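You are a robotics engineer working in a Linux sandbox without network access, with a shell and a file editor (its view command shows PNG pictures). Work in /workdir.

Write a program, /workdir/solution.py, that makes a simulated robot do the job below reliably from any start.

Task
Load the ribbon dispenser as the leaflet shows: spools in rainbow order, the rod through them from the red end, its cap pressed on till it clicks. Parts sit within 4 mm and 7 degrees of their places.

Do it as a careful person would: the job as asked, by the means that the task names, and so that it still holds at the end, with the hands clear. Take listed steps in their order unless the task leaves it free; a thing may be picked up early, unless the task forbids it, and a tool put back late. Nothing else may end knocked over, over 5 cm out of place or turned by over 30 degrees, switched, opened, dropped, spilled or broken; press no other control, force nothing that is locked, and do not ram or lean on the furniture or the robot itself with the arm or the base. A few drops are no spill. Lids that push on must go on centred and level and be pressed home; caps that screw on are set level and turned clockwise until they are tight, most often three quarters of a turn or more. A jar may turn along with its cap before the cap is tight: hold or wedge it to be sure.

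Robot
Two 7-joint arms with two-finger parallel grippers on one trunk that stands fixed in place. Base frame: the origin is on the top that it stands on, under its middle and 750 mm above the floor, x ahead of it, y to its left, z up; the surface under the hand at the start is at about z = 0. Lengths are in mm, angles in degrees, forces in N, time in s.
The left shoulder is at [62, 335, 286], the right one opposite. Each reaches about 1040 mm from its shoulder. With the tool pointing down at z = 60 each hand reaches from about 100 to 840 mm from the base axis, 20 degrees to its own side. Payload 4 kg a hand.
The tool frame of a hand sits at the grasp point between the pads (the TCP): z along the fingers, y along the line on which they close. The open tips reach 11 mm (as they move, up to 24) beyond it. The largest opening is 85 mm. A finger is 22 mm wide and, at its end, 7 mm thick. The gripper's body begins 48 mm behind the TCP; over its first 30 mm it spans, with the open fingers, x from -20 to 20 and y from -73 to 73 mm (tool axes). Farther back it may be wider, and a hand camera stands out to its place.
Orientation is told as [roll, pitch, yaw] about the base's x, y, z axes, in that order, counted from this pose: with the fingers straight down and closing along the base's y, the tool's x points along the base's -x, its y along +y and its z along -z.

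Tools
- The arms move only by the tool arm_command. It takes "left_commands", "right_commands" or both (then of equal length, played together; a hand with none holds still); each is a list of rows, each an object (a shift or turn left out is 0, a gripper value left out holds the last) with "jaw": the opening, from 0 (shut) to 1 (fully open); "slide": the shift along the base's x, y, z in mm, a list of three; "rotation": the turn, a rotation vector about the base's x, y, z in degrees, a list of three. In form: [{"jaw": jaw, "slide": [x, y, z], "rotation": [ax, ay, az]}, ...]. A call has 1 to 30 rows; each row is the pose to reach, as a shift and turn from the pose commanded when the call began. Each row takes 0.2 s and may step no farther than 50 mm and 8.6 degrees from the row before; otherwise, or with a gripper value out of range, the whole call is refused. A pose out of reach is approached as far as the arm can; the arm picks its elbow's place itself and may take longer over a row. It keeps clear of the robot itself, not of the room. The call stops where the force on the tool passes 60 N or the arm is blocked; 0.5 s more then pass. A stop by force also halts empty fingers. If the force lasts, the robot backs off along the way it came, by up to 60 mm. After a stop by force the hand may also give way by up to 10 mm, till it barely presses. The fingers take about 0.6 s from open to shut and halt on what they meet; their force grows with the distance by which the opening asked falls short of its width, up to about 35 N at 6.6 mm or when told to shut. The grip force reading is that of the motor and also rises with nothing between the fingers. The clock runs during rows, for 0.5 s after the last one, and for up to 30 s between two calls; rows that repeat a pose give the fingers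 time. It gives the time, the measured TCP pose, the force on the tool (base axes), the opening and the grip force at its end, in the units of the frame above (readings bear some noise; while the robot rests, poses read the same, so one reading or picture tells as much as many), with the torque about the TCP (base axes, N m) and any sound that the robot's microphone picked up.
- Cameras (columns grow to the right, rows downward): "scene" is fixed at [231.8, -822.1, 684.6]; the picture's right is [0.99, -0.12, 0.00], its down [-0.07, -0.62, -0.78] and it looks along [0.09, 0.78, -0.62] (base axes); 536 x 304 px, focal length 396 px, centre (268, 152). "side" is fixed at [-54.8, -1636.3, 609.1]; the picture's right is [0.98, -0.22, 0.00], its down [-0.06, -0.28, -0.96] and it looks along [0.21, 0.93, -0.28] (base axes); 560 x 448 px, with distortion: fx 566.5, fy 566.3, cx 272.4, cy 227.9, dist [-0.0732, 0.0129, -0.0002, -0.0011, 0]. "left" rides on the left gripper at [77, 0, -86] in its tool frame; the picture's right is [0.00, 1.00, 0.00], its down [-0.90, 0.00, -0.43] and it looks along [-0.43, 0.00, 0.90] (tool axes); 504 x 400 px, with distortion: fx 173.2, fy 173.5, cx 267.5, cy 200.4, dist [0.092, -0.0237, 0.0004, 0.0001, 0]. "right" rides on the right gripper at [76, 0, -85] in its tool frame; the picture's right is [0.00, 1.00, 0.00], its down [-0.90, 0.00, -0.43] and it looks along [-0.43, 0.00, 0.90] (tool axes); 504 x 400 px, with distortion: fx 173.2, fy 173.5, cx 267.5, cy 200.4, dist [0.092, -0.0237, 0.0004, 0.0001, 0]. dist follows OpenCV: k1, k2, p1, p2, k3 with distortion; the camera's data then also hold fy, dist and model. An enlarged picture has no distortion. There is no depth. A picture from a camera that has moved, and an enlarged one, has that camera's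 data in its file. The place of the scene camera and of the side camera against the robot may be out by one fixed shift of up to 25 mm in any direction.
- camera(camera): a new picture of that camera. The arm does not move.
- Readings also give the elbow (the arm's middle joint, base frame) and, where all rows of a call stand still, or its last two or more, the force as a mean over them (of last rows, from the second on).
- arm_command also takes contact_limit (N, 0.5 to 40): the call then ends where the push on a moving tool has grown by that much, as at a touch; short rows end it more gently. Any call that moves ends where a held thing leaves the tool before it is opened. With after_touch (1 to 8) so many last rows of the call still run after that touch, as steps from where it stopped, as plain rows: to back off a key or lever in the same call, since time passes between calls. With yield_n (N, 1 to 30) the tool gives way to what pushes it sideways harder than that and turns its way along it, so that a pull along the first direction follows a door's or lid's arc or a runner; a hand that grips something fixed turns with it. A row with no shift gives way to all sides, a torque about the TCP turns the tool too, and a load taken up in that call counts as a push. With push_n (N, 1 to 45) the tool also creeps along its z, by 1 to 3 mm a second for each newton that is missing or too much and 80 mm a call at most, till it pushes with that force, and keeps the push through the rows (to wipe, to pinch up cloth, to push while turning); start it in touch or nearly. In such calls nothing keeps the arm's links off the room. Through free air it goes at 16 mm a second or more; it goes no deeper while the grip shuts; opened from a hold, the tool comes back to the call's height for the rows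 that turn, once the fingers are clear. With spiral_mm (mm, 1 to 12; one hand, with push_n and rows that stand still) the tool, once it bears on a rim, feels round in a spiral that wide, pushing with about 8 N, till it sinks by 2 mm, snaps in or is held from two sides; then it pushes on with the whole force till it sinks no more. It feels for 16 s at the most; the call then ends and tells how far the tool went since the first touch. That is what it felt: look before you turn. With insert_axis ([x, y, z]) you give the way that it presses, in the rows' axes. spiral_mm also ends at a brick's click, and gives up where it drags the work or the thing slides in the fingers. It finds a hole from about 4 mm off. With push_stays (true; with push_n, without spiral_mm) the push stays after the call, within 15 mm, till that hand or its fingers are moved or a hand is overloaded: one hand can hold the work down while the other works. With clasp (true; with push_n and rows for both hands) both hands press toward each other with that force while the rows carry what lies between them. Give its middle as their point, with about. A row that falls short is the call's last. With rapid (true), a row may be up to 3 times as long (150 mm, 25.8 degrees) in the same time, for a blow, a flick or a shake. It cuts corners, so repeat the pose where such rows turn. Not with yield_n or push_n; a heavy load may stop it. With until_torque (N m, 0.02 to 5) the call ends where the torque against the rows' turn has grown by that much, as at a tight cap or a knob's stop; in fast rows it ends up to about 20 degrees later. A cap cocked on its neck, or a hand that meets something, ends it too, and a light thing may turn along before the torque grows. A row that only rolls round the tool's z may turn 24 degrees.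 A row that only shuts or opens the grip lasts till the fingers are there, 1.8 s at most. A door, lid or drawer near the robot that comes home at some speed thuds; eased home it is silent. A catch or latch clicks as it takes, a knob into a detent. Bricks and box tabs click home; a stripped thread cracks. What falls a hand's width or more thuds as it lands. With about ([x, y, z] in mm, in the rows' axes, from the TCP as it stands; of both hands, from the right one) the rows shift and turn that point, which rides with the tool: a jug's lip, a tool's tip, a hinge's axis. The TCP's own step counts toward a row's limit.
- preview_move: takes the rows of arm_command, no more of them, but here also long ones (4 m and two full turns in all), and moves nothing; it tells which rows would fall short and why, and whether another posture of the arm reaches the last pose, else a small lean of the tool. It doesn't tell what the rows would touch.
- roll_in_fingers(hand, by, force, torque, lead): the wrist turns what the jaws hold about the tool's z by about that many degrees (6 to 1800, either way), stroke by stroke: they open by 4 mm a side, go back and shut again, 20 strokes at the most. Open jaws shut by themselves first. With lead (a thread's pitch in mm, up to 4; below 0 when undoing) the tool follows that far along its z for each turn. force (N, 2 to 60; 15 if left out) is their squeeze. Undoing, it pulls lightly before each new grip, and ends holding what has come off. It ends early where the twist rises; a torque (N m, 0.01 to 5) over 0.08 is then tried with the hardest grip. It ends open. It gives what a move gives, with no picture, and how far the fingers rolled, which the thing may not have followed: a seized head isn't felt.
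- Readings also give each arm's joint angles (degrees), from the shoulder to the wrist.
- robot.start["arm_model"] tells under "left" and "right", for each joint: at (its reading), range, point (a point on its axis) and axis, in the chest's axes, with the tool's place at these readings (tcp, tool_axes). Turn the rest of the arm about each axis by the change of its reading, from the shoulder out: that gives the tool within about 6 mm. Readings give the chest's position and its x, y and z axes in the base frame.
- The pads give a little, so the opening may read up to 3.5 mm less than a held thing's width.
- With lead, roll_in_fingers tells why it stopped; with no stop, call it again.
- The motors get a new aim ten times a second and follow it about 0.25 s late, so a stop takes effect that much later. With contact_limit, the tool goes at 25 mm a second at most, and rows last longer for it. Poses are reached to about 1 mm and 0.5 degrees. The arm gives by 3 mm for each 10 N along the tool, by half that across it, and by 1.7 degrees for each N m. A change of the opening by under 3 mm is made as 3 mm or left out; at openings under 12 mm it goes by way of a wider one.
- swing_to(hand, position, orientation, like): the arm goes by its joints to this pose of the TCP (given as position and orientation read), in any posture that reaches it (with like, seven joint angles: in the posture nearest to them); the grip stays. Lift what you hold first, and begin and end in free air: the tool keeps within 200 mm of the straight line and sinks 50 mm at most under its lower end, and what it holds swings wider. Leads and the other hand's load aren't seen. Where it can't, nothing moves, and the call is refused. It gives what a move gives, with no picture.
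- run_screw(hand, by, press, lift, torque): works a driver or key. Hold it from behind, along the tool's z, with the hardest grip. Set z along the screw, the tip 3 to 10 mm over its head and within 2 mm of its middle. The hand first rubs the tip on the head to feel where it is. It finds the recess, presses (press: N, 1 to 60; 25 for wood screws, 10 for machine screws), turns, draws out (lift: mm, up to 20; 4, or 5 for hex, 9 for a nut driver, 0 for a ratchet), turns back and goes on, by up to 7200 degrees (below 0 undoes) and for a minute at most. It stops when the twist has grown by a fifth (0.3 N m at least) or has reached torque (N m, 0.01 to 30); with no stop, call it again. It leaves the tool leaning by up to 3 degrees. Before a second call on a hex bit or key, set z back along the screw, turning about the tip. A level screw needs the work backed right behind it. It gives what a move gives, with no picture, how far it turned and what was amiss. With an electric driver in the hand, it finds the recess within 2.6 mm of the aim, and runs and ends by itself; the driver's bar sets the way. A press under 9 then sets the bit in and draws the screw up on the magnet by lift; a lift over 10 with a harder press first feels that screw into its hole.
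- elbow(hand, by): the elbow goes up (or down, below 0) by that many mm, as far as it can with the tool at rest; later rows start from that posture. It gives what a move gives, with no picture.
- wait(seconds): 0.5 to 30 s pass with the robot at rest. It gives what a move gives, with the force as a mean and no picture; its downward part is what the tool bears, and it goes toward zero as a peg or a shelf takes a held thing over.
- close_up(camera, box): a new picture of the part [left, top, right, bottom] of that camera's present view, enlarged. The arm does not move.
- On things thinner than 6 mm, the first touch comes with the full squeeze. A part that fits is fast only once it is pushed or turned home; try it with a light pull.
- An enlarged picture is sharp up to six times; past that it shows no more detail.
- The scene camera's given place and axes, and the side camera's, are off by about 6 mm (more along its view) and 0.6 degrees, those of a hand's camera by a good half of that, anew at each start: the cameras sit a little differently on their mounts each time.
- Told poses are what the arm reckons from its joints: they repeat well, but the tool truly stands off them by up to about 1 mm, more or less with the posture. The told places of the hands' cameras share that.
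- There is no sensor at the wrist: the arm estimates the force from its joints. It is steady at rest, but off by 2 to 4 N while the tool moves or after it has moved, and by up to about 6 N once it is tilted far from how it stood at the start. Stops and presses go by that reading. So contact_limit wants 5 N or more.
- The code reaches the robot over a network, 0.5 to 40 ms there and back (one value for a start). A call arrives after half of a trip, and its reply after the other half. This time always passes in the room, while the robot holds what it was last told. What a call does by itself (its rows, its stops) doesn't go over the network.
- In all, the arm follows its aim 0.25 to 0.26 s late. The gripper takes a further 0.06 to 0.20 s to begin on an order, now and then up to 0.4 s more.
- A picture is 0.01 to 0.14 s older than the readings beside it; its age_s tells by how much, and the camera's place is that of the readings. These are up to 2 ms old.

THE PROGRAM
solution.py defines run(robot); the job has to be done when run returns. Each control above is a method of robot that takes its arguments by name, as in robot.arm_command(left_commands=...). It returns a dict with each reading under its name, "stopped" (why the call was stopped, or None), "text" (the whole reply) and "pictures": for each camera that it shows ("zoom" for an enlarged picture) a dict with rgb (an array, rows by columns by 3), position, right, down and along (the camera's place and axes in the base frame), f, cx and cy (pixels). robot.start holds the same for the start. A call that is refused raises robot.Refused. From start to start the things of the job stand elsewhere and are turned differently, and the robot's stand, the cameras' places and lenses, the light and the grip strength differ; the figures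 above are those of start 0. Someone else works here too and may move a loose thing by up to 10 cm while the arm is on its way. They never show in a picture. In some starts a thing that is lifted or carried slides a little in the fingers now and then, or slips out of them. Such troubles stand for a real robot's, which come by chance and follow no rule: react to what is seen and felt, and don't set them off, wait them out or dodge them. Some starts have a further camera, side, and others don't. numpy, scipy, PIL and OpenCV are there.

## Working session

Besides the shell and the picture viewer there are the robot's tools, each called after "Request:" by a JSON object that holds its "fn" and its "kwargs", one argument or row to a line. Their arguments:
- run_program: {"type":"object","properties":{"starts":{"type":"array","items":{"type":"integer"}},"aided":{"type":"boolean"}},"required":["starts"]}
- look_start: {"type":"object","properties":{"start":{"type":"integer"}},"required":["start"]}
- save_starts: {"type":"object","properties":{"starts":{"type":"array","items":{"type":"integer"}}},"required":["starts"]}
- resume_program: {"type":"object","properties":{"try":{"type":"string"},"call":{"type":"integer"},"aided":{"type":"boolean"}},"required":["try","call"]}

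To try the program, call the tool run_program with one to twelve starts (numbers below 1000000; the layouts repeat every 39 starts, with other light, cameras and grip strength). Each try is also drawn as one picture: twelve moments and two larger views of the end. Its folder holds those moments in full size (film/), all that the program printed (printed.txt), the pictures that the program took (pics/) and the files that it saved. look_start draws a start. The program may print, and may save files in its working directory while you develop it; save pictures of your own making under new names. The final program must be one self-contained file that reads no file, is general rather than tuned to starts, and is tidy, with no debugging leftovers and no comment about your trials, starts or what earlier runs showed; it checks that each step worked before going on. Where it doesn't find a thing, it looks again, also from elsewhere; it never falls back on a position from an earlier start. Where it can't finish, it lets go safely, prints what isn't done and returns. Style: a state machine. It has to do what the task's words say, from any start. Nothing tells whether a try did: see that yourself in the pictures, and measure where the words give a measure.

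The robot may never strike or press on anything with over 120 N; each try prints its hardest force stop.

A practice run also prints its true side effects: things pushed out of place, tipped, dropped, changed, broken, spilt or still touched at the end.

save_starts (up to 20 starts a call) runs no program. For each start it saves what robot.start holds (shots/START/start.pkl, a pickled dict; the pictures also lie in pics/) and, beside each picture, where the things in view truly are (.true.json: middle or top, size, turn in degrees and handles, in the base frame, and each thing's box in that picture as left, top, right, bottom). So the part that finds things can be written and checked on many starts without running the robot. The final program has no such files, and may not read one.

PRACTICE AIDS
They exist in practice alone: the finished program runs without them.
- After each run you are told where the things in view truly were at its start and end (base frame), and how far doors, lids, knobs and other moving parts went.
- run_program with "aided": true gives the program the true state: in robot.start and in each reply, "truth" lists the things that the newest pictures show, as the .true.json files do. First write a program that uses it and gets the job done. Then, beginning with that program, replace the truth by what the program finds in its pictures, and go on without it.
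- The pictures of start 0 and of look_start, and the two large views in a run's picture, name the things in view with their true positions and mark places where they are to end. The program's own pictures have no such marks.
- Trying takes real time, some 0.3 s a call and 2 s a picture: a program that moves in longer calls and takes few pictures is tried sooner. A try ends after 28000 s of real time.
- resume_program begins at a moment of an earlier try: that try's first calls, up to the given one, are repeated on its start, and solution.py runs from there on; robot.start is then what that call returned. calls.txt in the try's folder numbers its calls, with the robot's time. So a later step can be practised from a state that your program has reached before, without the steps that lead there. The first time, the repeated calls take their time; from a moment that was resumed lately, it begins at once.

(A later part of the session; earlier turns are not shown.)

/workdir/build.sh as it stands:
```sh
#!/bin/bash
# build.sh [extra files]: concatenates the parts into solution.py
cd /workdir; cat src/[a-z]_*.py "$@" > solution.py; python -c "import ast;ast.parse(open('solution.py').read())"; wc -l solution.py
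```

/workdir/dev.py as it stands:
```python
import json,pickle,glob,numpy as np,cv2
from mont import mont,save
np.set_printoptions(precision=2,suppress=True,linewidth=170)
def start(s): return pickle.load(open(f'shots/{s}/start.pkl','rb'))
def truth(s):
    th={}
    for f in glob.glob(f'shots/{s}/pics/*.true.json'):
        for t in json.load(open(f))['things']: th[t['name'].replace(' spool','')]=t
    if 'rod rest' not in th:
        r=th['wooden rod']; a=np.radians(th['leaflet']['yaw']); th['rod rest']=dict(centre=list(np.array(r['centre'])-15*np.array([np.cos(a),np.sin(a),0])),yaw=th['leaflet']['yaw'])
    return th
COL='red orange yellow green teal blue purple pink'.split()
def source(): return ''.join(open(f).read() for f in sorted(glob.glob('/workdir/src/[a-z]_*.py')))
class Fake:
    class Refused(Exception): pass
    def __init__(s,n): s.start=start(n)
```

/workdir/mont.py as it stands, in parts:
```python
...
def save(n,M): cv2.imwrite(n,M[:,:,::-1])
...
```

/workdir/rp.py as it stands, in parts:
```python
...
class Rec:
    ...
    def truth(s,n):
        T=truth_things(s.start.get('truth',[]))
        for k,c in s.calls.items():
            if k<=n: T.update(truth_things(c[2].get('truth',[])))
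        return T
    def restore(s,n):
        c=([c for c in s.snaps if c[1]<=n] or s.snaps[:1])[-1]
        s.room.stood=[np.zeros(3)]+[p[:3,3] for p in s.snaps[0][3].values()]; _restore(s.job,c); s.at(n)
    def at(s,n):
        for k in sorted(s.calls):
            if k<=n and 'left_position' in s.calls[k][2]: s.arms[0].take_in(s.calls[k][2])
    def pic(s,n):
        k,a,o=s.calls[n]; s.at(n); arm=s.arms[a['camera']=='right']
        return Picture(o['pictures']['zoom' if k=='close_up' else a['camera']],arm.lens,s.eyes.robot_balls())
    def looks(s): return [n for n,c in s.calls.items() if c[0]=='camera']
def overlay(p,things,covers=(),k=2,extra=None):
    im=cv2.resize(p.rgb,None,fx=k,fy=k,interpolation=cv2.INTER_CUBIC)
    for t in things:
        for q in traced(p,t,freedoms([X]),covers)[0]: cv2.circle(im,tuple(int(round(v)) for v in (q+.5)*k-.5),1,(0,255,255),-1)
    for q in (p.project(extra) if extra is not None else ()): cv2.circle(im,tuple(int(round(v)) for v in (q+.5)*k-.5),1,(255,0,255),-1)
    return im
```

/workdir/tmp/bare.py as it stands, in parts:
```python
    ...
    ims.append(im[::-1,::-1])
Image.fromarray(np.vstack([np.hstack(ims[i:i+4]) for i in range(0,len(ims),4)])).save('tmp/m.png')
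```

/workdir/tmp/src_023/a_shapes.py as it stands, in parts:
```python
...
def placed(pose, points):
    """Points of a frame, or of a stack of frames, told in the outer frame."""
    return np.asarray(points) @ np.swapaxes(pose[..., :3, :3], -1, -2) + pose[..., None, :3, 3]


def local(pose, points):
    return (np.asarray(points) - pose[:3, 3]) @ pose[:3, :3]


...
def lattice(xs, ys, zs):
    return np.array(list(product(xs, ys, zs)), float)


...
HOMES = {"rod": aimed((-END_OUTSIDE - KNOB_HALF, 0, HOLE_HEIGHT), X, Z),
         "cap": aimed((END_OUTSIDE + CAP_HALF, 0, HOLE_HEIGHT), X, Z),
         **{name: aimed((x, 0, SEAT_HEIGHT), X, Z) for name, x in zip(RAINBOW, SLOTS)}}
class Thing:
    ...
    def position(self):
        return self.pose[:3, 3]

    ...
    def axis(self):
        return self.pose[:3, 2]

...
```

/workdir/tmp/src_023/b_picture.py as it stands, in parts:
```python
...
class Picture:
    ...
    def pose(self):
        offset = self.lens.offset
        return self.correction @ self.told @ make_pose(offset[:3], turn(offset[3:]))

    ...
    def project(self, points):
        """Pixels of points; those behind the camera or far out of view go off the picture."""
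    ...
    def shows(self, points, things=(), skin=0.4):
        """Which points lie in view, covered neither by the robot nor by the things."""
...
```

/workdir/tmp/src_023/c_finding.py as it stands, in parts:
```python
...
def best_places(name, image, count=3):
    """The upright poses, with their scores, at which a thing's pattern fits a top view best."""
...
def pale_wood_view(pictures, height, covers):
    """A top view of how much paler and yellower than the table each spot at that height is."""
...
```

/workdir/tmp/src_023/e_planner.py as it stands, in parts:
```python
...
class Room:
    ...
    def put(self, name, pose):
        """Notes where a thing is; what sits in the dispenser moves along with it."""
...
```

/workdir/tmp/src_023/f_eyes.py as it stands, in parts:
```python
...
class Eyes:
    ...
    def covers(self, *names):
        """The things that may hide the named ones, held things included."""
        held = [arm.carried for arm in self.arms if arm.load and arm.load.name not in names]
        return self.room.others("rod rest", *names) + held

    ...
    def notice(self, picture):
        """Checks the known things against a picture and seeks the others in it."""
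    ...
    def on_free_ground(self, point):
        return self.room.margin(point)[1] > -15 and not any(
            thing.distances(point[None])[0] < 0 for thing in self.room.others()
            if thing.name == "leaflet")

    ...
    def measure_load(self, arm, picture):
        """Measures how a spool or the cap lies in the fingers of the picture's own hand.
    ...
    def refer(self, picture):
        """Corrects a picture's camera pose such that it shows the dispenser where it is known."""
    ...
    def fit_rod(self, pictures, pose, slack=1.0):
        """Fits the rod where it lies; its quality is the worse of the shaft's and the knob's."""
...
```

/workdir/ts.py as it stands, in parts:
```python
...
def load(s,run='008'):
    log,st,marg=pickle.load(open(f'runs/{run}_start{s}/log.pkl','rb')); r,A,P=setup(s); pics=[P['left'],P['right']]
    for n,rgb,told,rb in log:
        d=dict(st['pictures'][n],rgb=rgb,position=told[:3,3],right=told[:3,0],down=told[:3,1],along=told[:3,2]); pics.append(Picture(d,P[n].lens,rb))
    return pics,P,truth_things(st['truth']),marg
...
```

Request:
{"fn": "run_program", "kwargs": {
  "starts": [112,113,114,115,116,117,118,119,120,121,122,123],
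  "aided": true
}}

```text
start 112: the program ran to its end; ended at 489 s after 278 calls; force stops 0; side effects: none; picture: runs/024_start112/film.png
truly, at the start (base frame, mm): ribbon dispenser middle [187.0, -188.0, 29.0], turned -135.0 degrees; red spool middle [408.0, -327.0, 11.0], turned -5.0 degrees; orange spool middle [199.0, -22.0, 11.0], turned 79.0 degrees; yellow spool middle [507.0, -405.0, 11.0], turned 127.0 degrees; green spool middle [340.0, 175.0, 11.0], turned 64.0 degrees; teal spool middle [313.0, 311.0, 11.0], turned -38.0 degrees; blue spool middle [225.0, -285.0, 11.0], turned -107.0 degrees; purple spool middle [218.0, 182.0, 11.0], turned 56.0 degrees; pink spool middle [315.0, -223.0, 11.0], turned 139.0 degrees; wooden rod middle [432.0, -93.0, 28.0], turned -171.0 degrees; end cap middle [209.0, -391.0, 13.0], turned -28.0 degrees; leaflet middle [627.0, -60.0, 133.0], turned -81.0 degrees; flameless candle middle [501.0, -709.0, 32.0], turned -79.0 degrees; corner post middle [456.0, -820.0, 80.0], turned 11.0 degrees; corner post middle [397.0, -831.0, 80.0], turned -79.0 degrees; candle cup middle [403.0, -729.0, 9.0], turned -79.0 degrees
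truly, at the end (base frame, mm): ribbon dispenser middle [272.0, -122.0, 29.0], turned -89.0 degrees; red spool middle [270.0, -27.0, 39.0], turned 1.0 degrees; orange spool middle [270.0, -54.0, 39.0], turned 1.0 degrees; yellow spool middle [271.0, -82.0, 39.0], turned 1.0 degrees; green spool middle [271.0, -109.0, 39.0], turned 1.0 degrees; teal spool middle [272.0, -137.0, 40.0], turned 1.0 degrees; blue spool middle [272.0, -164.0, 39.0], turned -179.0 degrees; purple spool middle [273.0, -192.0, 39.0], turned 1.0 degrees; pink spool middle [273.0, -220.0, 39.0], turned -179.0 degrees; wooden rod middle [272.0, -117.0, 39.0], turned -179.0 degrees; end cap middle [274.0, -257.0, 39.0], turned 1.0 degrees; rod rest middle [429.0, -78.0, 15.0], turned -80.0 degrees; leaflet middle [627.0, -60.0, 133.0], turned -81.0 degrees; flameless candle middle [501.0, -709.0, 32.0], turned -79.0 degrees; candle cup middle [403.0, -729.0, 9.0], turned -79.0 degrees; corner post middle [456.0, -820.0, 80.0], turned 11.0 degrees
Done: the spools are in rainbow order, the rod is through them and its cap is on.
t=489 calls=275 wall=458
peak MB 326 (-1, -1) (-1, -1) (-1, -1)

start 113: the program ran to its end; ended at 564 s after 308 calls; force stops 0; side effects: none; picture: runs/024_start113/film.png
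truly, at the start (base frame, mm): ribbon dispenser middle [276.0, -124.0, 29.0], turned -76.0 degrees; red spool middle [229.0, -343.0, 11.0], turned 56.0 degrees; orange spool middle [402.0, 169.0, 11.0], turned 120.0 degrees; yellow spool middle [216.0, -441.0, 11.0], turned 58.0 degrees; green spool middle [195.0, 128.0, 11.0], turned -83.0 degrees; teal spool middle [256.0, 201.0, 11.0], turned -91.0 degrees; blue spool middle [392.0, -424.0, 11.0], turned -38.0 degrees; purple spool middle [327.0, 88.0, 11.0], turned 64.0 degrees; pink spool middle [555.0, -395.0, 11.0], turned 7.0 degrees; wooden rod middle [388.0, -98.0, 28.0], turned -166.0 degrees; end cap middle [448.0, -347.0, 13.0], turned 106.0 degrees; leaflet middle [581.0, -51.0, 133.0], turned -76.0 degrees; rod rest middle [384.0, -83.0, 15.0], turned -76.0 degrees; flameless candle middle [465.0, -745.0, 32.0], turned -79.0 degrees
truly, at the end (base frame, mm): ribbon dispenser middle [276.0, -124.0, 29.0], turned -77.0 degrees; red spool middle [255.0, -31.0, 39.0], turned -167.0 degrees; orange spool middle [261.0, -57.0, 39.0], turned -167.0 degrees; yellow spool middle [267.0, -84.0, 39.0], turned -167.0 degrees; green spool middle [273.0, -111.0, 40.0], turned -167.0 degrees; teal spool middle [279.0, -137.0, 39.0], turned 13.0 degrees; blue spool middle [286.0, -164.0, 40.0], turned 13.0 degrees; purple spool middle [292.0, -191.0, 39.0], turned 13.0 degrees; pink spool middle [298.0, -218.0, 39.0], turned 13.0 degrees; wooden rod middle [275.0, -119.0, 39.0], turned -167.0 degrees; end cap middle [306.0, -255.0, 39.0], turned -167.0 degrees; rod rest middle [385.0, -83.0, 15.0], turned -76.0 degrees; leaflet middle [581.0, -51.0, 133.0], turned -76.0 degrees
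fetch (teal): stopped in row 4 (left hand): the held thing left the tool; the commanded pose is now the measured one
fetch (purple): stopped in row 4 (right hand): the held thing left the tool; the commanded pose is now the measured one
Done: the spools are in rainbow order, the rod is through them and its cap is on.
t=564 calls=304 wall=477
peak MB 339 (-1, -1) (-1, -1) (-1, -1)

start 114: the program ran to its end; ended at 597 s after 307 calls; force stops 0; side effects: none; picture: runs/024_start114/film.png
truly, at the start (base frame, mm): ribbon dispenser middle [295.0, -35.0, 29.0], turned -79.0 degrees; red spool middle [406.0, -380.0, 11.0], turned -27.0 degrees; orange spool middle [221.0, 197.0, 11.0], turned -118.0 degrees; yellow spool middle [326.0, -311.0, 11.0], turned -34.0 degrees; green spool middle [137.0, 63.0, 11.0], turned 111.0 degrees; teal spool middle [293.0, 372.0, 11.0], turned -97.0 degrees; blue spool middle [216.0, -339.0, 11.0], turned -102.0 degrees; purple spool middle [363.0, 282.0, 11.0], turned 109.0 degrees; pink spool middle [398.0, -211.0, 11.0], turned -79.0 degrees; wooden rod middle [409.0, -13.0, 28.0], turned -169.0 degrees; end cap middle [138.0, -118.0, 13.0], turned -157.0 degrees; leaflet middle [603.0, 25.0, 133.0], turned -79.0 degrees; rod rest middle [405.0, 2.0, 15.0], turned -79.0 degrees; flameless candle middle [465.0, -674.0, 32.0], turned -79.0 degrees
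truly, at the end (base frame, mm): ribbon dispenser middle [293.0, -34.0, 29.0], turned -78.0 degrees; red spool middle [272.0, 60.0, 39.0], turned 12.0 degrees; orange spool middle [278.0, 33.0, 39.0], turned 12.0 degrees; yellow spool middle [284.0, 7.0, 39.0], turned 12.0 degrees; green spool middle [290.0, -20.0, 39.0], turned -168.0 degrees; teal spool middle [296.0, -47.0, 39.0], turned 12.0 degrees; blue spool middle [301.0, -73.0, 39.0], turned 12.0 degrees; purple spool middle [307.0, -100.0, 39.0], turned 12.0 degrees; pink spool middle [313.0, -128.0, 39.0], turned 12.0 degrees; wooden rod middle [292.0, -28.0, 39.0], turned -168.0 degrees; end cap middle [322.0, -165.0, 39.0], turned -168.0 degrees; rod rest middle [405.0, 2.0, 15.0], turned -79.0 degrees; leaflet middle [603.0, 25.0, 133.0], turned -79.0 degrees; flameless candle middle [465.0, -674.0, 32.0], turned -79.0 degrees; candle cup middle [367.0, -693.0, 9.0], turned -79.0 degrees; corner post middle [421.0, -785.0, 80.0], turned 11.0 degrees
search (red): no arm has a free way there
aim (rod): the rod has shifted in the fingers
Done: the spools are in rainbow order, the rod is through them and its cap is on.
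t=596 calls=303 wall=545
peak MB 333 (-1, -1) (-1, -1) (-1, -1)

start 115: the program ran to its end; ended at 492 s after 271 calls; force stops 0; side effects: none; picture: runs/024_start115/film.png
truly, at the start (base frame, mm): ribbon dispenser middle [333.0, -75.0, 29.0], turned -79.0 degrees; red spool middle [486.0, -329.0, 11.0], turned -26.0 degrees; orange spool middle [328.0, 313.0, 11.0], turned -31.0 degrees; yellow spool middle [371.0, -481.0, 11.0], turned -133.0 degrees; green spool middle [303.0, 143.0, 11.0], turned -105.0 degrees; teal spool middle [395.0, 198.0, 11.0], turned -47.0 degrees; blue spool middle [424.0, -244.0, 11.0], turned 121.0 degrees; purple spool middle [113.0, 26.0, 11.0], turned -126.0 degrees; pink spool middle [251.0, -209.0, 11.0], turned -109.0 degrees; wooden rod middle [446.0, -52.0, 28.0], turned -169.0 degrees; end cap middle [167.0, -168.0, 13.0], turned 48.0 degrees; rod rest middle [442.0, -37.0, 15.0], turned -79.0 degrees; leaflet middle [640.0, -12.0, 133.0], turned -79.0 degrees
truly, at the end (base frame, mm): ribbon dispenser middle [330.0, -73.0, 29.0], turned -77.0 degrees; red spool middle [309.0, 20.0, 39.0], turned 13.0 degrees; orange spool middle [315.0, -6.0, 39.0], turned -167.0 degrees; yellow spool middle [321.0, -33.0, 39.0], turned -167.0 degrees; green spool middle [327.0, -60.0, 39.0], turned 13.0 degrees; teal spool middle [333.0, -86.0, 40.0], turned -167.0 degrees; blue spool middle [340.0, -113.0, 40.0], turned 13.0 degrees; purple spool middle [346.0, -141.0, 40.0], turned 13.0 degrees; pink spool middle [352.0, -168.0, 39.0], turned -167.0 degrees; wooden rod middle [329.0, -68.0, 39.0], turned -167.0 degrees; end cap middle [360.0, -204.0, 39.0], turned 13.0 degrees; rod rest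 middle [443.0, -37.0, 15.0], turned -79.0 degrees; leaflet middle [640.0, -12.0, 133.0], turned -79.0 degrees; burner cap middle [287.0, 757.0, 185.0], turned -79.0 degrees; burner grate middle [170.0, 734.0, 185.0], turned -79.0 degrees
fetch (purple): stopped in row 2 (right hand): the force on the tool changed by as much as was asked; the commanded pose now lies on the row's line, as far along as the tool got
Done: the spools are in rainbow order, the rod is through them and its cap is on.
t=492 calls=268 wall=434
peak MB 329 (-1, -1) (-1, -1) (-1, -1)

start 116: the program ran to its end; ended at 493 s after 275 calls; force stops 0; side effects: none; picture: runs/024_start116/film.png
truly, at the start (base frame, mm): ribbon dispenser middle [454.0, 309.0, 29.0], turned 36.0 degrees; red spool middle [393.0, 124.0, 11.0], turned 23.0 degrees; orange spool middle [877.0, 185.0, 11.0], turned -15.0 degrees; yellow spool middle [237.0, 239.0, 11.0], turned -22.0 degrees; green spool middle [728.0, 229.0, 11.0], turned 66.0 degrees; teal spool middle [654.0, 102.0, 11.0], turned 52.0 degrees; blue spool middle [322.0, 26.0, 11.0], turned -132.0 degrees; purple spool middle [774.0, -7.0, 11.0], turned -154.0 degrees; pink spool middle [183.0, 148.0, 11.0], turned -93.0 degrees; wooden rod middle [522.0, -15.0, 28.0], turned 105.0 degrees; end cap middle [223.0, -79.0, 13.0], turned -164.0 degrees; rod rest middle [537.0, -10.0, 15.0], turned -165.0 degrees; leaflet middle [574.0, -206.0, 133.0], turned -165.0 degrees
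truly, at the end (base frame, mm): ribbon dispenser middle [499.0, 250.0, 29.0], turned 65.0 degrees; red spool middle [459.0, 163.0, 39.0], turned -25.0 degrees; orange spool middle [471.0, 188.0, 39.0], turned -25.0 degrees; yellow spool middle [482.0, 213.0, 40.0], turned -25.0 degrees; green spool middle [494.0, 238.0, 39.0], turned 155.0 degrees; teal spool middle [505.0, 263.0, 39.0], turned 155.0 degrees; blue spool middle [517.0, 288.0, 39.0], turned -25.0 degrees; purple spool middle [529.0, 313.0, 39.0], turned -25.0 degrees; pink spool middle [540.0, 337.0, 39.0], turned -25.0 degrees; wooden rod middle [497.0, 246.0, 39.0], turned -25.0 degrees; end cap middle [555.0, 372.0, 39.0], turned -25.0 degrees; rod rest middle [537.0, -11.0, 15.0], turned -165.0 degrees; leaflet middle [574.0, -206.0, 133.0], turned -165.0 degrees
Done: the spools are in rainbow order, the rod is through them and its cap is on.
t=493 calls=274 wall=447
peak MB 308 (-1, -1) (-1, -1) (-1, -1)

start 117: the program ran to its end; ended at 527 s after 304 calls; force stops 0; side effects: none; picture: runs/024_start117/film.png
truly, at the start (base frame, mm): ribbon dispenser middle [332.0, -74.0, 29.0], turned -78.0 degrees; red spool middle [180.0, -294.0, 11.0], turned 172.0 degrees; orange spool middle [266.0, 184.0, 11.0], turned -171.0 degrees; yellow spool middle [156.0, -207.0, 11.0], turned 126.0 degrees; green spool middle [128.0, 25.0, 11.0], turned 19.0 degrees; teal spool middle [414.0, 193.0, 11.0], turned 48.0 degrees; blue spool middle [358.0, -367.0, 11.0], turned 161.0 degrees; purple spool middle [287.0, 341.0, 11.0], turned -46.0 degrees; pink spool middle [439.0, -328.0, 11.0], turned 64.0 degrees; wooden rod middle [445.0, -50.0, 28.0], turned -168.0 degrees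; end cap middle [446.0, -232.0, 13.0], turned 15.0 degrees; rod rest middle [442.0, -35.0, 15.0], turned -78.0 degrees; leaflet middle [639.0, -9.0, 133.0], turned -78.0 degrees; flameless candle middle [500.0, -710.0, 32.0], turned -79.0 degrees; candle cup middle [402.0, -729.0, 9.0], turned -79.0 degrees; corner post middle [456.0, -820.0, 80.0], turned 11.0 degrees
truly, at the end (base frame, mm): ribbon dispenser middle [331.0, -73.0, 29.0], turned -77.0 degrees; red spool middle [309.0, 21.0, 39.0], turned -167.0 degrees; orange spool middle [315.0, -6.0, 39.0], turned -167.0 degrees; yellow spool middle [321.0, -33.0, 39.0], turned -167.0 degrees; green spool middle [328.0, -61.0, 39.0], turned 13.0 degrees; teal spool middle [334.0, -87.0, 39.0], turned 13.0 degrees; blue spool middle [340.0, -114.0, 39.0], turned -167.0 degrees; purple spool middle [346.0, -141.0, 39.0], turned -167.0 degrees; pink spool middle [352.0, -168.0, 39.0], turned 13.0 degrees; wooden rod middle [329.0, -68.0, 39.0], turned -167.0 degrees; end cap middle [360.0, -204.0, 39.0], turned 13.0 degrees; rod rest middle [442.0, -35.0, 15.0], turned -78.0 degrees; leaflet middle [639.0, -9.0, 133.0], turned -78.0 degrees
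aim (rod): the rod has shifted in the fingers
Done: the spools are in rainbow order, the rod is through them and its cap is on.
t=527 calls=301 wall=456
peak MB 285 (-1, -1) (-1, -1) (-1, -1)

start 118: the program ran to its end; ended at 481 s after 279 calls; force stops 0; side effects: none; picture: runs/024_start118/film.png
truly, at the start (base frame, mm): ribbon dispenser middle [495.0, 98.0, 29.0], turned -163.0 degrees; red spool middle [380.0, 276.0, 11.0], turned 79.0 degrees; orange spool middle [795.0, 249.0, 11.0], turned 11.0 degrees; yellow spool middle [292.0, 55.0, 11.0], turned 49.0 degrees; green spool middle [590.0, 259.0, 11.0], turned -124.0 degrees; teal spool middle [721.0, 191.0, 11.0], turned -2.0 degrees; blue spool middle [217.0, -19.0, 11.0], turned -6.0 degrees; purple spool middle [707.0, 346.0, 11.0], turned 31.0 degrees; pink spool middle [326.0, 203.0, 11.0], turned 5.0 degrees; wooden rod middle [528.0, -13.0, 28.0], turned 107.0 degrees; end cap middle [170.0, 131.0, 13.0], turned 43.0 degrees; leaflet middle [586.0, -202.0, 133.0], turned -163.0 degrees; rod rest middle [542.0, -7.0, 15.0], turned -163.0 degrees
truly, at the end (base frame, mm): ribbon dispenser middle [497.0, 97.0, 29.0], turned -163.0 degrees; red spool middle [589.0, 125.0, 39.0], turned -73.0 degrees; orange spool middle [563.0, 117.0, 39.0], turned -73.0 degrees; yellow spool middle [536.0, 109.0, 39.0], turned 107.0 degrees; green spool middle [510.0, 101.0, 39.0], turned 107.0 degrees; teal spool middle [483.0, 93.0, 39.0], turned -73.0 degrees; blue spool middle [457.0, 85.0, 39.0], turned -73.0 degrees; purple spool middle [430.0, 77.0, 39.0], turned -73.0 degrees; pink spool middle [404.0, 68.0, 39.0], turned 107.0 degrees; wooden rod middle [502.0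, 99.0, 39.0], turned -73.0 degrees; end cap middle [368.0, 58.0, 39.0], turned 107.0 degrees; rod rest middle [542.0, -7.0, 15.0], turned -163.0 degrees; leaflet middle [586.0, -202.0, 133.0], turned -163.0 degrees
Done: the spools are in rainbow order, the rod is through them and its cap is on.
t=481 calls=273 wall=408
peak MB 288 (-1, -1) (-1, -1) (-1, -1)

start 119: the program ran to its end; ended at 517 s after 285 calls; force stops 0; side effects: none; picture: runs/024_start119/film.png
truly, at the start (base frame, mm): ribbon dispenser middle [258.0, -143.0, 29.0], turned -77.0 degrees; red spool middle [470.0, -475.0, 11.0], turned 168.0 degrees; orange spool middle [437.0, 246.0, 11.0], turned -119.0 degrees; yellow spool middle [229.0, -521.0, 11.0], turned 111.0 degrees; green spool middle [373.0, 142.0, 11.0], turned -42.0 degrees; teal spool middle [176.0, 156.0, 11.0], turned -81.0 degrees; blue spool middle [193.0, -314.0, 11.0], turned -36.0 degrees; purple spool middle [96.0, 216.0, 11.0], turned 5.0 degrees; pink spool middle [434.0, -376.0, 11.0], turned -32.0 degrees; wooden rod middle [370.0, -117.0, 28.0], turned -167.0 degrees; end cap middle [287.0, -350.0, 13.0], turned 88.0 degrees; leaflet middle [563.0, -73.0, 133.0], turned -77.0 degrees; rod rest middle [366.0, -103.0, 15.0], turned -77.0 degrees
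truly, at the end (base frame, mm): ribbon dispenser middle [258.0, -142.0, 29.0], turned -77.0 degrees; red spool middle [237.0, -48.0, 39.0], turned -167.0 degrees; orange spool middle [244.0, -76.0, 39.0], turned 13.0 degrees; yellow spool middle [249.0, -101.0, 39.0], turned -167.0 degrees; green spool middle [256.0, -129.0, 39.0], turned 13.0 degrees; teal spool middle [262.0, -156.0, 39.0], turned 13.0 degrees; blue spool middle [267.0, -182.0, 39.0], turned 13.0 degrees; purple spool middle [273.0, -209.0, 39.0], turned -167.0 degrees; pink spool middle [280.0, -236.0, 39.0], turned -167.0 degrees; wooden rod middle [257.0, -137.0, 39.0], turned -167.0 degrees; end cap middle [287.0, -273.0, 39.0], turned -167.0 degrees; rod rest middle [367.0, -103.0, 15.0], turned -77.0 degrees; leaflet middle [563.0, -73.0, 133.0], turned -77.0 degrees; burner cap middle [217.0, 686.0, 185.0], turned -79.0 degrees; burner grate middle [99.0, 663.0, 185.0], turned -79.0 degrees
seat (orange): stopped (right hand): the held thing left the tool; the commanded pose is now the measured one
Done: the spools are in rainbow order, the rod is through them and its cap is on.
t=517 calls=284 wall=453
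peak MB 292 (-1, -1) (-1, -1) (-1, -1)

start 120: the program ran to its end; ended at 527 s after 276 calls; force stops 0; side effects: none; picture: runs/024_start120/film.png
truly, at the start (base frame, mm): ribbon dispenser middle [174.0, -89.0, 29.0], turned 43.0 degrees; red spool middle [366.0, -397.0, 11.0], turned -150.0 degrees; orange spool middle [314.0, 333.0, 11.0], turned -124.0 degrees; yellow spool middle [322.0, -250.0, 11.0], turned -83.0 degrees; green spool middle [218.0, 141.0, 11.0], turned 27.0 degrees; teal spool middle [323.0, 186.0, 11.0], turned -114.0 degrees; blue spool middle [485.0, -355.0, 11.0], turned 117.0 degrees; purple spool middle [415.0, 348.0, 11.0], turned 81.0 degrees; pink spool middle [336.0, -72.0, 11.0], turned 82.0 degrees; wooden rod middle [444.0, 23.0, 28.0], turned -169.0 degrees; end cap middle [431.0, -241.0, 13.0], turned -131.0 degrees; leaflet middle [638.0, 61.0, 133.0], turned -79.0 degrees; rod rest middle [440.0, 37.0, 15.0], turned -79.0 degrees; flameless candle middle [501.0, -639.0, 32.0], turned -79.0 degrees; candle cup middle [402.0, -658.0, 9.0], turned -79.0 degrees
truly, at the end (base frame, mm): ribbon dispenser middle [328.0, -100.0, 29.0], turned 104.0 degrees; red spool middle [351.0, -193.0, 39.0], turned 14.0 degrees; orange spool middle [344.0, -166.0, 39.0], turned -166.0 degrees; yellow spool middle [338.0, -140.0, 39.0], turned 14.0 degrees; green spool middle [331.0, -113.0, 39.0], turned 14.0 degrees; teal spool middle [324.0, -86.0, 39.0], turned -166.0 degrees; blue spool middle [318.0, -60.0, 39.0], turned -166.0 degrees; purple spool middle [311.0, -33.0, 39.0], turned -166.0 degrees; pink spool middle [304.0, -6.0, 39.0], turned -166.0 degrees; wooden rod middle [329.0,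 -105.0, 39.0], turned -166.0 degrees; end cap middle [295.0, 31.0, 39.0], turned -166.0 degrees; rod rest middle [440.0, 37.0, 15.0], turned -79.0 degrees; leaflet middle [638.0, 61.0, 133.0], turned -79.0 degrees; burner cap middle [287.0, 828.0, 185.0], turned -79.0 degrees
Done: the spools are in rainbow order, the rod is through them and its cap is on.
t=527 calls=275 wall=495
peak MB 360 (-1, -1) (-1, -1) (-1, -1)

start 121: the program ran to its end; ended at 462 s after 263 calls; force stops 0; side effects: none; picture: runs/024_start121/film.png
truly, at the start (base frame, mm): ribbon dispenser middle [330.0, -141.0, 29.0], turned -79.0 degrees; red spool middle [141.0, -263.0, 11.0], turned 146.0 degrees; orange spool middle [174.0, 128.0, 11.0], turned -24.0 degrees; yellow spool middle [405.0, -421.0, 11.0], turned -84.0 degrees; green spool middle [135.0, -74.0, 11.0], turned 133.0 degrees; teal spool middle [199.0, 34.0, 11.0], turned -62.0 degrees; blue spool middle [325.0, -352.0, 11.0], turned 65.0 degrees; purple spool middle [263.0, 220.0, 11.0], turned 116.0 degrees; pink spool middle [537.0, -378.0, 11.0], turned -70.0 degrees; wooden rod middle [444.0, -119.0, 28.0], turned -169.0 degrees; end cap middle [329.0, -444.0, 13.0], turned -127.0 degrees; leaflet middle [638.0, -81.0, 133.0], turned -79.0 degrees; flameless candle middle [501.0, -780.0, 32.0], turned -79.0 degrees; candle cup middle [403.0, -799.0, 9.0], turned -79.0 degrees; corner post middle [456.0, -891.0, 80.0], turned 11.0 degrees; corner post middle [397.0, -902.0, 80.0], turned -79.0 degrees
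truly, at the end (base frame, mm): ribbon dispenser middle [331.0, -140.0, 29.0], turned -79.0 degrees; red spool middle [312.0, -46.0, 39.0], turned -169.0 degrees; orange spool middle [318.0, -73.0, 39.0], turned 11.0 degrees; yellow spool middle [323.0, -100.0, 39.0], turned 11.0 degrees; green spool middle [328.0, -127.0, 39.0], turned -169.0 degrees; teal spool middle [334.0, -154.0, 39.0], turned 11.0 degrees; blue spool middle [339.0, -180.0, 40.0], turned -169.0 degrees; purple spool middle [344.0, -208.0, 39.0], turned -169.0 degrees; pink spool middle [349.0, -236.0, 39.0], turned 11.0 degrees; wooden rod middle [330.0, -135.0, 39.0], turned -169.0 degrees; end cap middle [357.0, -272.0, 39.0], turned 11.0 degrees; rod rest middle [441.0, -104.0, 15.0], turned -79.0 degrees; leaflet middle [638.0, -81.0, 133.0], turned -79.0 degrees
seat (purple): stopped (right hand): the held thing left the tool; the commanded pose is now the measured one
Done: the spools are in rainbow order, the rod is through them and its cap is on.
t=462 calls=261 wall=409
peak MB 276 (-1, -1) (-1, -1) (-1, -1)

start 122: the program ran to its end; ended at 448 s after 256 calls; force stops 0; side effects: none; picture: runs/024_start122/film.png
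truly, at the start (base frame, mm): ribbon dispenser middle [326.0, -16.0, 29.0], turned -78.0 degrees; red spool middle [438.0, -282.0, 11.0], turned -170.0 degrees; orange spool middle [366.0, 314.0, 11.0], turned 145.0 degrees; yellow spool middle [177.0, -225.0, 11.0], turned 154.0 degrees; green spool middle [207.0, 112.0, 11.0], turned 152.0 degrees; teal spool middle [390.0, 218.0, 11.0], turned -151.0 degrees; blue spool middle [483.0, -376.0, 11.0], turned -12.0 degrees; purple spool middle [100.0, 133.0, 11.0], turned -17.0 degrees; pink spool middle [260.0, -192.0, 11.0], turned -104.0 degrees; wooden rod middle [439.0, 9.0, 28.0], turned -168.0 degrees; end cap middle [200.0, -95.0, 13.0], turned -27.0 degrees; leaflet middle [632.0, 52.0, 133.0], turned -78.0 degrees; rod rest middle [435.0, 24.0, 15.0], turned -78.0 degrees
truly, at the end (base frame, mm): ribbon dispenser middle [328.0, -15.0, 29.0], turned -78.0 degrees; red spool middle [308.0, 79.0, 39.0], turned -168.0 degrees; orange spool middle [314.0, 52.0, 39.0], turned -168.0 degrees; yellow spool middle [319.0, 25.0, 39.0], turned -168.0 degrees; green spool middle [325.0, -1.0, 39.0], turned -168.0 degrees; teal spool middle [331.0, -28.0, 40.0], turned -168.0 degrees; blue spool middle [336.0, -55.0, 39.0], turned 12.0 degrees; purple spool middle [342.0, -82.0, 39.0], turned 12.0 degrees; pink spool middle [348.0, -110.0, 39.0], turned -168.0 degrees; wooden rod middle [327.0, -10.0, 39.0], turned -168.0 degrees; end cap middle [356.0, -146.0, 39.0], turned -168.0 degrees; rod rest middle [436.0, 24.0, 15.0], turned -78.0 degrees; leaflet middle [632.0, 52.0, 133.0], turned -78.0 degrees; burner cap middle [287.0, 828.0, 185.0], turned -79.0 degrees
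Done: the spools are in rainbow order, the rod is through them and its cap is on.
t=448 calls=253 wall=384
peak MB 313 (-1, -1) (-1, -1) (-1, -1)

start 123: the program ran to its end; ended at 529 s after 303 calls; force stops 0; side effects: none; picture: runs/024_start123/film.png
truly, at the start (base frame, mm): ribbon dispenser middle [260.0, -70.0, 29.0], turned -79.0 degrees; red spool middle [215.0, -308.0, 11.0], turned -14.0 degrees; orange spool middle [140.0, 66.0, 11.0], turned -151.0 degrees; yellow spool middle [120.0, -212.0, 11.0], turned 106.0 degrees; green spool middle [192.0, 189.0, 11.0], turned -13.0 degrees; teal spool middle [337.0, 223.0, 11.0], turned -136.0 degrees; blue spool middle [158.0, -364.0, 11.0], turned 119.0 degrees; purple spool middle [69.0, 148.0, 11.0], turned 124.0 degrees; pink spool middle [394.0, -328.0, 11.0], turned 80.0 degrees; wooden rod middle [373.0, -48.0, 28.0], turned -169.0 degrees; end cap middle [274.0, -440.0, 13.0], turned 121.0 degrees; rod rest middle [370.0, -34.0, 15.0], turned -79.0 degrees; leaflet middle [568.0, -10.0, 133.0], turned -79.0 degrees; flameless candle middle [430.0, -710.0, 32.0], turned -79.0 degrees; candle cup middle [332.0, -729.0, 9.0], turned -79.0 degrees; corner post middle [385.0, -820.0, 80.0], turned 11.0 degrees
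truly, at the end (base frame, mm): ribbon dispenser middle [258.0, -63.0, 29.0], turned -79.0 degrees; red spool middle [240.0, 31.0, 39.0], turned 11.0 degrees; orange spool middle [245.0, 4.0, 39.0], turned 11.0 degrees; yellow spool middle [250.0, -23.0, 40.0], turned -169.0 degrees; green spool middle [255.0, -49.0, 40.0], turned -169.0 degrees; teal spool middle [261.0, -77.0, 39.0], turned -169.0 degrees; blue spool middle [266.0, -104.0, 39.0], turned -169.0 degrees; purple spool middle [272.0, -132.0, 39.0], turned -169.0 degrees; pink spool middle [277.0, -159.0, 39.0], turned -169.0 degrees; wooden rod middle [257.0, -58.0, 39.0], turned -169.0 degrees; end cap middle [283.0, -195.0, 39.0], turned -169.0 degrees; rod rest middle [370.0, -34.0, 15.0], turned -79.0 degrees; leaflet middle [568.0, -10.0, 133.0], turned -79.0 degrees; flameless candle middle [430.0, -710.0, 32.0], turned -79.0 degrees; candle cup middle [332.0, -729.0, 9.0], turned -79.0 degrees; corner post middle [385.0, -820.0, 80.0], turned 11.0 degrees
seat (red): stopped (left hand): the held thing left the tool; the commanded pose is now the measured one
seat (red): the spool does not go down into its slot
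Done: the spools are in rainbow order, the rod is through them and its cap is on.
t=529 calls=302 wall=456
peak MB 278 (-1, -1) (-1, -1) (-1, -1)
```

```bash
cd /workdir && ./build.sh >/dev/null; echo == 114; sed -n '1,/STATE seat red/p' runs/024_start114/log.txt | grep -E "STATE|look|SETB|LOSE|reach" | cut -c1-150 | head -40; for r in 114 117; do grep -B4 -A12 "rod has shifted" runs/024_start$r/log.txt | grep -E "hold|refer" | cut -c1-130; echo; done; echo == 115; grep -B5 -A8 "SETBACK" runs/024_start115/log.txt | cut -c1-160; echo == 123;  grep -B22 "does not go down" runs/024_start123/log.txt | grep -E "hold|STATE|grip|look|!|LOSE" | cut -c1-150
```

```text
== 114
   0.0 #0 STATE survey red
   0.0 #0   look pin:7.2 pur:6.0 red:8.3 yel:8.6 | lost [] votes 0.0 
   0.0 #0   look blu:10.3 pin:6.5 red:4.3 yel:5.1 | lost [] votes 0.4 
   4.5 #1   reach left 1.8 [384.9  87.5 211.2] [ 2.3  5.6 -8. ] dq 3
   4.5 #2   look dis:4.7 ora:5.9 pur:5.0 | lost [] votes 0.4 
   9.7 #3   reach left 1.8 [258.3  16.2 233.5] [-1.6  4.2 -8.9] dq 1
   9.7 #4   look dis:5.9 gre:6.6 ora:5.2 pur:11.5 | lost [] votes 0.4 
  16.1 #5   reach left 1.1 [381.3 -51.3 254.8] [ 1.6  1.8 -9.7] dq 2
  16.1 #6   look cap:4.3 dis:3.4 gre:3.5 ora:2.3 pin:1.8 pur:2.6 tea:0.5 yel:4.3 | lost [] votes 0.4 
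  32.3 #12   reach right 1.9 [314.1 -94.1 179.7] [ 5.3 -5.3 -6.6] dq 0
  32.3 #13   look blu:2.7 dis:1.1 pin:1.3 red:1.7 yel:2.5 | lost [] votes 0.4 
  40.5 #15   reach right 1.7 [165.4  16.4 210.8] [ 2.3 -5.6 -8. ] dq 1
  40.5 #16   look blu:3.4 cap:1.3 dis:1.9 gre:2.2 pin:1.6 red:5.7 yel:0.6 | lost [] votes 0.4 
  44.8 #17   reach right 1.8 [276.6  66.  211.3] [ 5.6 -2.3 -8. ] dq 1
  44.8 #18   look blu:2.8 cap:2.7 dis:2.1 gre:2.7 ora:2.2 pin:2.4 pur:2.7 yel:3.7 | lost [] votes 0.4 
  44.8 #18 STATE search red
  52.2 #19   reach right 1.7 [239.4  60.1 216.4] [ 3.2 -3.2 -8.9] dq 1
  52.2 #20   look blu:4.3 cap:1.7 dis:0.4 gre:1.0 pin:0.8 yel:2.2 | lost [] votes 0.4 
  52.2 #20 STATE search red
  57.2 #21   reach right 1.7 [226.7 235.2 215.5] [-3.3  2.3 -9.2] dq 1
  57.2 #22   look dis:1.4 gre:2.0 ora:0.5 pur:0.5 tea:1.0 | lost [] votes 0.4 
  57.2 #22 STATE search red
  70.6 #26   reach left 1.2 [288.6 -81.8 233.3] [ 0.8  0.8 -9.9] dq 1
  70.6 #27   look cap:1.1 dis:1.4 gre:2.5 ora:0.4 pin:0.6 red:0.8 yel:0.1 | lost [] votes 0.4 
  70.6 #27 STATE search red
  75.4 #28   reach left 1.8 [279.3 -14.8 216.3] [-0.   4.5 -8.9] dq 1
  75.4 #29   look dis:0.9 gre:3.1 ora:1.4 pur:5.9 tea:2.3 | lost [] votes 0.4 
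  75.4 #29 STATE search red
  80.1 #30   reach left 1.7 [ 156.8 -184.8  181.6] [-6.2 -2.3 -7.5] dq 1
  80.1 #31   look blu:0.9 | lost [] votes 0.4 
  80.1 #31 STATE search red
  98.2 #36   reach right 1.0 [409.3 354.  202. ] [ 4.6  2.2 -8.6] dq 0
  98.2 #37   look tea:0.6 | lost [] votes 0.4 
  98.2 #37 STATE search red
  98.2 #37 SETBACK no arm has a free way there
  98.2 #37 STATE untangle red
  98.2 #37 STATE recover red
 122.6 #42   look ora:4.1 pur:5.5 | lost [] votes 0.4 
 122.6 #43   look rod:0.9 tea:0.6 | lost [] votes 0.4 leaf
 122.6 #43 STATE study red
 455.6 #220   refer ('dispenser', 0.93, 152) [-0.8  2.3 -1.7]
 455.6 #220   hold [('rod', 0.77, 199), ('rod', 0.81, 198)] [ 0.6 -0.7 -1.5] 0.7
 457.8 #223   refer ('dispenser', 0.93, 151) [-0.8  1.8 -1.6]
 457.8 #223   hold [('rod', 0.77, 170), ('rod', 0.78, 153)] [ 2.  -0.4  0.3] 1.1
 467.3 #229   refer ('dispenser', 0.9, 214) [-0.   0.3 -2.1]
 496.2 #235   refer ('dispenser', 0.87, 162) [-0.   0.4 -0.3]
 496.2 #235   hold [('rod', 0.83, 180), ('rod', 0.83, 180)] [-2.2  1.3  0.8] 1.3
 498.5 #238   refer ('dispenser', 0.87, 160) [-0.2  0.5 -0.4]
 498.5 #238   hold [('rod', 0.59, 100), ('rod', 0.59, 100)] [0.3 0.5 0.1] 0.7

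 409.7 #223   refer ('dispenser', 0.77, 189) [ 0.6 -0.3 -1.9]
 409.7 #223   hold [('rod', 0.82, 157), ('rod', 0.81, 155)] [ 0.2  0.2 -1.2] 0.2
 412.1 #226   refer ('dispenser', 0.76, 189) [ 0.7 -0.3 -2.1]
 412.1 #226   hold [('rod', 0.91, 88), ('rod', 0.91, 88)] [-0.1  0.6 -1.3] 1.1
 430.2 #233   refer ('dispenser', 0.84, 258) [ 1.3 -0.1 -2.2]
 437.7 #237   refer ('dispenser', 0.91, 150) [-1.   2.8 -1.8]
 437.7 #237   hold [('rod', 0.85, 206), ('rod', 0.85, 206)] [-0.4 -0.7  0.4] 0.9
 440.0 #240   refer ('dispenser', 0.91, 149) [-1.   3.  -1.8]
 440.0 #240   hold [('rod', 0.78, 162), ('rod', 0.79, 161)] [ 0.5 -0.9  0.1] 0.3

== 115
 273.4 #135 STATE fetch purple
 283.4 #136   reach right 8.7 [121.7  25.6  89.4] [-7.1  0.  -7.1] dq 2
 284.6 #138   look cap:2.8 pur:1.4 | lost [] votes 1.8 leaf
 287.7 #140    ! arm_command stopped in row 2 (right hand): the force on the tool changed by as muc [] [array([ 0.5, -0.6, -0.8]), array([0.8, 0.1, 2.8])]
 287.7 #140   glide off [ 0.   0.3 16.5] [-0.4  0.2  0.1]
 287.7 #140 SETBACK stopped in row 2 (right hand): the force on the tool changed by as much as was asked; the commanded pose now lies on the row's line, as far 
 287.7 #140 STATE recover purple
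 291.3 #143 STATE fetch purple
 292.9 #144   reach right 8.7 [123.8  25.3  89. ] [-7.1 -0.  -7.1] dq 2
 294.3 #146   LOSE purple [('purple', 0.95, 96), ('cap', 0.85, 114), ('purple', 0.07, 96)]
 294.3 #146   look cap:2.8 | lost ['purple'] votes 1.8 leaf
 294.3 #146   LOSE purple [('cap', 0.85, 114), ('purple', 0.07, 96), ('cap', 0.85, 115)]
 294.3 #146 STATE search purple
 297.7 #147   reach right 0.6 [238.  -33.9 181.3] [-6.2  2.3 -7.5] dq 1
== 123
  61.2 #33   look blu:1.6 cap:1.3 pin:0.5 red:0.8 yel:0.4 | lost [] votes 1.6 leaf
  61.2 #33 STATE fetch red
  65.8 #36   look blu:1.4 cap:2.4 red:1.8 yel:1.3 | lost [] votes 1.6 leaf
  70.8 #40   grip 49.6
  72.1 #41 STATE seat red
  79.7 #44   look dis:2.6 ora:1.9 pur:1.9 rod:2.8 tea:1.3 | lost [] votes 1.6 leaf
  79.7 #44   hold [('red', 0.88, 105), ('red', 0.87, 96)] [-0.6 -1.5  0.6] 3.1
  84.0 #46    ! arm_command stopped in row 3 (left hand): the force on the tool changed by as much [] [array([-0.4, -2.3, -0.7]), array([-1.9, -1.1, -
  86.0 #48    ! arm_command stopped in row 1 (left hand): the force on the tool changed by as much [] [array([-1.2, -2.2, -0.2]), array([-1.8, -1.1, -
  88.3 #50    ! arm_command stopped in row 1 (left hand): the force on the tool changed by as much [] [array([-2. , -1.7,  1.4]), array([-1.8, -1.1, -
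  90.4 #52    ! arm_command stopped in row 1 (left hand): the force on the tool changed by as much [] [array([ 0.3, -1.7,  1.8]), array([-1.8, -1.1, -
  92.7 #54    ! arm_command stopped in row 2 (left hand): the force on the tool changed by as much [] [array([-0.3, -3.9,  1. ]), array([-1.8, -1.1, -
```

```bash
cd /workdir && cat > tmp/q.py <<'E'
from rp import *
R=Rec('024_start115')
for n in (138,139,140,141,146): print(n,R.truth(n)['purple'].position.round())
R=Rec('024_start123')
for n in range(42,64):
    k,a,o=R.calls[n]; R.at(n); T=R.truth(n); D=T['dispenser'].pose; A=R.arms[0]
    print(n,k[:6],'tcp',local(D,A.pose[:3,3]).round(1),'gap %.1f'%A.gap,'red',local(D,T['red'].position).round(1),(T['red'].axis@D[:3,:3]).round(2),'in hand',local(A.pose,T['red'].position).round(1),D[:2,3].round(),(o['stopped'] or '')[:16])
print(HOMES['red'][:3,3], (A.pose[:3,:3].T@D[:3,:3]).round(2))
E
./py tmp/q.py; grep -A14 "#44   hold" runs/024_start123/log.txt | cut -c1-100 | grep -v '!'
```

```text
138 [113.  26.  11.]
139 [117. -32.  11.]
140 [116. -33.  11.]
141 [116. -33.  11.]
146 [116. -33.  11.]
42 swing_ tcp [166.4 -31.8 231.3] gap 49.6 red [169.8 -38.1 216. ] [0. 0. 1.] in hand [-1.1  0.3 16.9] [260. -70.] 
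43 swing_ tcp [-82.3   1.1 115.1] gap 49.6 red [-94.5   1.1 104. ] [0. 0. 1.] in hand [-0.8 -0.  16.5] [260. -70.] 
44 camera tcp [-82.3   1.1 115.1] gap 49.6 red [-94.5   1.1 104. ] [0. 0. 1.] in hand [-0.8 -0.  16.5] [260. -70.] 
45 arm_co tcp [-84.   -1.2 115.2] gap 49.6 red [-95.9  -0.7 104. ] [0. 0. 1.] in hand [-1.4 -0.4 16.3] [260. -70.] 
46 arm_co tcp [-84.8   0.4  62.8] gap 49.6 red [-96.7   0.5  51. ] [0. 0. 1.] in hand [-1.  -0.  16.7] [259. -70.] stopped in row 3
47 arm_co tcp [-82.2   0.7  70.8] gap 49.6 red [-94.5   1.1  59. ] [0. 0. 1.] in hand [-1.3 -0.3 17. ] [259. -70.] 
48 arm_co tcp [-82.6   0.5  66. ] gap 49.6 red [-94.7   0.1  55. ] [0. 0. 1.] in hand [-1.6  0.5 16.3] [259. -70.] stopped in row 1
49 arm_co tcp [-86.3   0.1  74.8] gap 49.6 red [-97.9  -0.3  63. ] [0. 0. 1.] in hand [-0.9  0.4 16.5] [259. -70.] 
50 arm_co tcp [-84.7   0.3  64.2] gap 49.6 red [-96.7   0.5  53. ] [0. 0. 1.] in hand [-1.4 -0.1 16.3] [259. -68.] stopped in row 1
51 arm_co tcp [-78.6  -0.4  72.7] gap 49.6 red [-90.8  -0.7  61. ] [0. 0. 1.] in hand [-1.2  0.4 16.8] [259. -68.] 
52 arm_co tcp [-78.4  -0.5  66.4] gap 49.6 red [-90.8  -0.7  55. ] [0. 0. 1.] in hand [-1.6  0.2 16.7] [259. -68.] stopped in row 1
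53 arm_co tcp [-86.1   0.9  74.4] gap 49.6 red [-97.7   0.6  63. ] [0. 0. 1.] in hand [-1.1  0.3 16.2] [259. -68.] 
54 arm_co tcp [-85.3   1.   63.1] gap 49.6 red [-97.7   0.6  52. ] [0. 0. 1.] in hand [-1.7  0.4 16.5] [258. -66.] stopped in row 2
55 arm_co tcp [-84.2   0.5 128.2] gap 49.6 red [-95.7   0.3 117. ] [0. 0. 1.] in hand [-1.   0.3 16.1] [258. -65.] 
56 swing_ tcp [-189.1 -101.3  217.4] gap 49.6 red [-199.6 -109.9  209. ] [0. 0. 1.] in hand [-1.7  0.3 15.9] [258. -65.] 
57 swing_ tcp [-198.7   40.    90.7] gap 49.6 red [-195.1   28.8   79. ] [0. 0. 1.] in hand [-0.9  0.2 16.6] [258. -65.] 
58 camera tcp [-198.7   40.    90.7] gap 49.6 red [-195.1   28.8   79. ] [0. 0. 1.] in hand [-0.9  0.2 16.6] [258. -65.] 
59 arm_co tcp [-197.1   38.5   50.7] gap 49.6 red [-193.3   27.4   39. ] [0. 0. 1.] in hand [-1.   0.1 16.5] [258. -65.] 
60 arm_co tcp [-196.9   38.1   24.9] gap 49.6 red [-193.3   27.4   13. ] [0. 0. 1.] in hand [-1.6  0.1 16.3] [258. -65.] stopped in row 3
61 arm_co tcp [-196.9   38.1   24.9] gap 69.5 red [-193.3   27.4   11. ] [0. 0. 1.] in hand [-3.1  0.1 17.6] [258. -65.] 
62 arm_co tcp [-196.6   38.5   49.4] gap 69.5 red [-193.3   27.4   11. ] [0. 0. 1.] in hand [-21.3   0.4  34. ] [258. -65.] 
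63 arm_co tcp [-197.1   38.6   90. ] gap 69.5 red [-193.3   27.4   11. ] [0. 0. 1.] in hand [-51.7  -0.2  60.9] [258. -65.] 
[-95.9   0.   39. ] [[ 0.2 -0.6  0.8]
 [-0.9 -0.3  0. ]
 [ 0.2 -0.7 -0.7]]
  79.7 #44   hold [('red', 0.88, 105), ('red', 0.87, 96)] [-0.6 -1.5  0.6] 3.1
  84.0 #46   glide off [-0.   0.2  6.3] [ 0.1 -0.2  0.1]
  86.0 #48   glide off [0.  0.5 9.5] [ 0.3 -0.2  0.1]
  86.9 #49   glide off [-0.2 -0.9  0.8] [-0.4  0.3 -0.1]
  88.3 #50   glide off [ 0.3 -0.4  7.7] [ 0.1  0.1 -0.2]
  90.4 #52   glide off [-0.6  0.2  9.9] [ 0.1 -0.1  0.1]
  91.3 #53   glide off [ 1.1 -0.9  0. ] [-0.4  0.2  0.1]
  92.7 #54   glide off [0.3 0.3 3.7] [ 0.5 -0.2  0.2]
  92.7 #54 SETBACK the spool does not go down into its slot
  92.7 #54 STATE recover red
```

```bash
cd /workdir && cat > tmp/q.py <<'E'
from rp import *
from PIL import Image
R=Rec('024_start123'); R.restore(41); p=R.pic(44); A=R.arms[0]; before=A.carried
R.room.put('dispenser',R.truth(44)['dispenser'].pose); R.eyes.refer(p); R.eyes.measure_load(A,p)
c=p.project(before.position).astype(int)*4; crop=lambda im:im[max(c[1]-230,0):c[1]+230,c[0]-250:c[0]+250]
print(A.load.pose[:3,2:].T.round(2),(np.linalg.inv(A.pose)@before.pose)[:3,2:].T.round(2))
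Image.fromarray(np.hstack([crop(overlay(p,[before],k=4)),crop(overlay(p,[A.carried],k=4)),crop(overlay(p,[],k=4))])).save('tmp/m.png')
R=Rec('024_start114'); T=R.truth(0); E=R.eyes
for a in R.arms: E.notice(E.first[a.name])
for n in R.looks()[:12]:
    p=R.pic(n); E.notice(p); cov=E.covers('rod'); rod=T['rod']
    pl=best_places('rod',pale_wood_view(E.album,28,cov))
    print(n,'vis %.1f'%p.shows(placed(rod.pose,lattice((0,),(0,),range(0,268,10))),cov).mean(),[(round(float(s),2),int(np.linalg.norm(q[:2,3]-rod.position[:2])),bool(E.on_free_ground(q[:3,3]))) for s,q in pl],'true fit %.2f'%E.fit_rod(E.album,rod.pose).quality,'rod' in R.room.things)
E
./py tmp/q.py
```

```text
[[ 0.7  0.  -0.7]
 [-0.7 -0.6 17.1]] [[ 0.7  0.  -0.7]
 [-1.7  0.  17.2]]
2 vis 0.3 [(0.59, 3, True), (0.55, 278, True), (0.34, 56, True)] true fit 0.35 False
4 vis 0.9 [(0.53, 6, True), (0.5, 277, True), (0.34, 57, True)] true fit 0.37 False
6 vis 1.0 [(0.48, 9, True), (0.47, 277, True), (0.33, 61, True)] true fit 0.32 False
13 vis 0.3 [(0.5, 6, True), (0.49, 277, True), (0.35, 57, True)] true fit 0.30 False
16 vis 0.6 [(0.49, 277, True), (0.49, 9, True), (0.34, 61, True)] true fit 0.30 False
18 vis 1.0 [(0.48, 9, True), (0.48, 277, True), (0.34, 61, True)] true fit 0.36 False
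20 vis 1.0 [(0.47, 9, True), (0.45, 277, True), (0.41, 348, False)] true fit 0.35 False
22 vis 0.0 [(0.48, 9, True), (0.45, 334, True), (0.45, 277, True)] true fit 0.37 False
27 vis 1.0 [(0.46, 6, True), (0.43, 277, True), (0.33, 57, True)] true fit 0.38 False
29 vis 0.9 [(0.41, 6, True), (0.4, 277, True), (0.32, 57, True)] true fit 0.36 False
31 vis 0.0 [(0.4, 280, True), (0.4, 5, True), (0.33, 53, True)] true fit 0.36 False
37 vis 0.0 [(0.37, 280, True), (0.37, 5, True), (0.32, 517, False)] true fit 0.39 False
```

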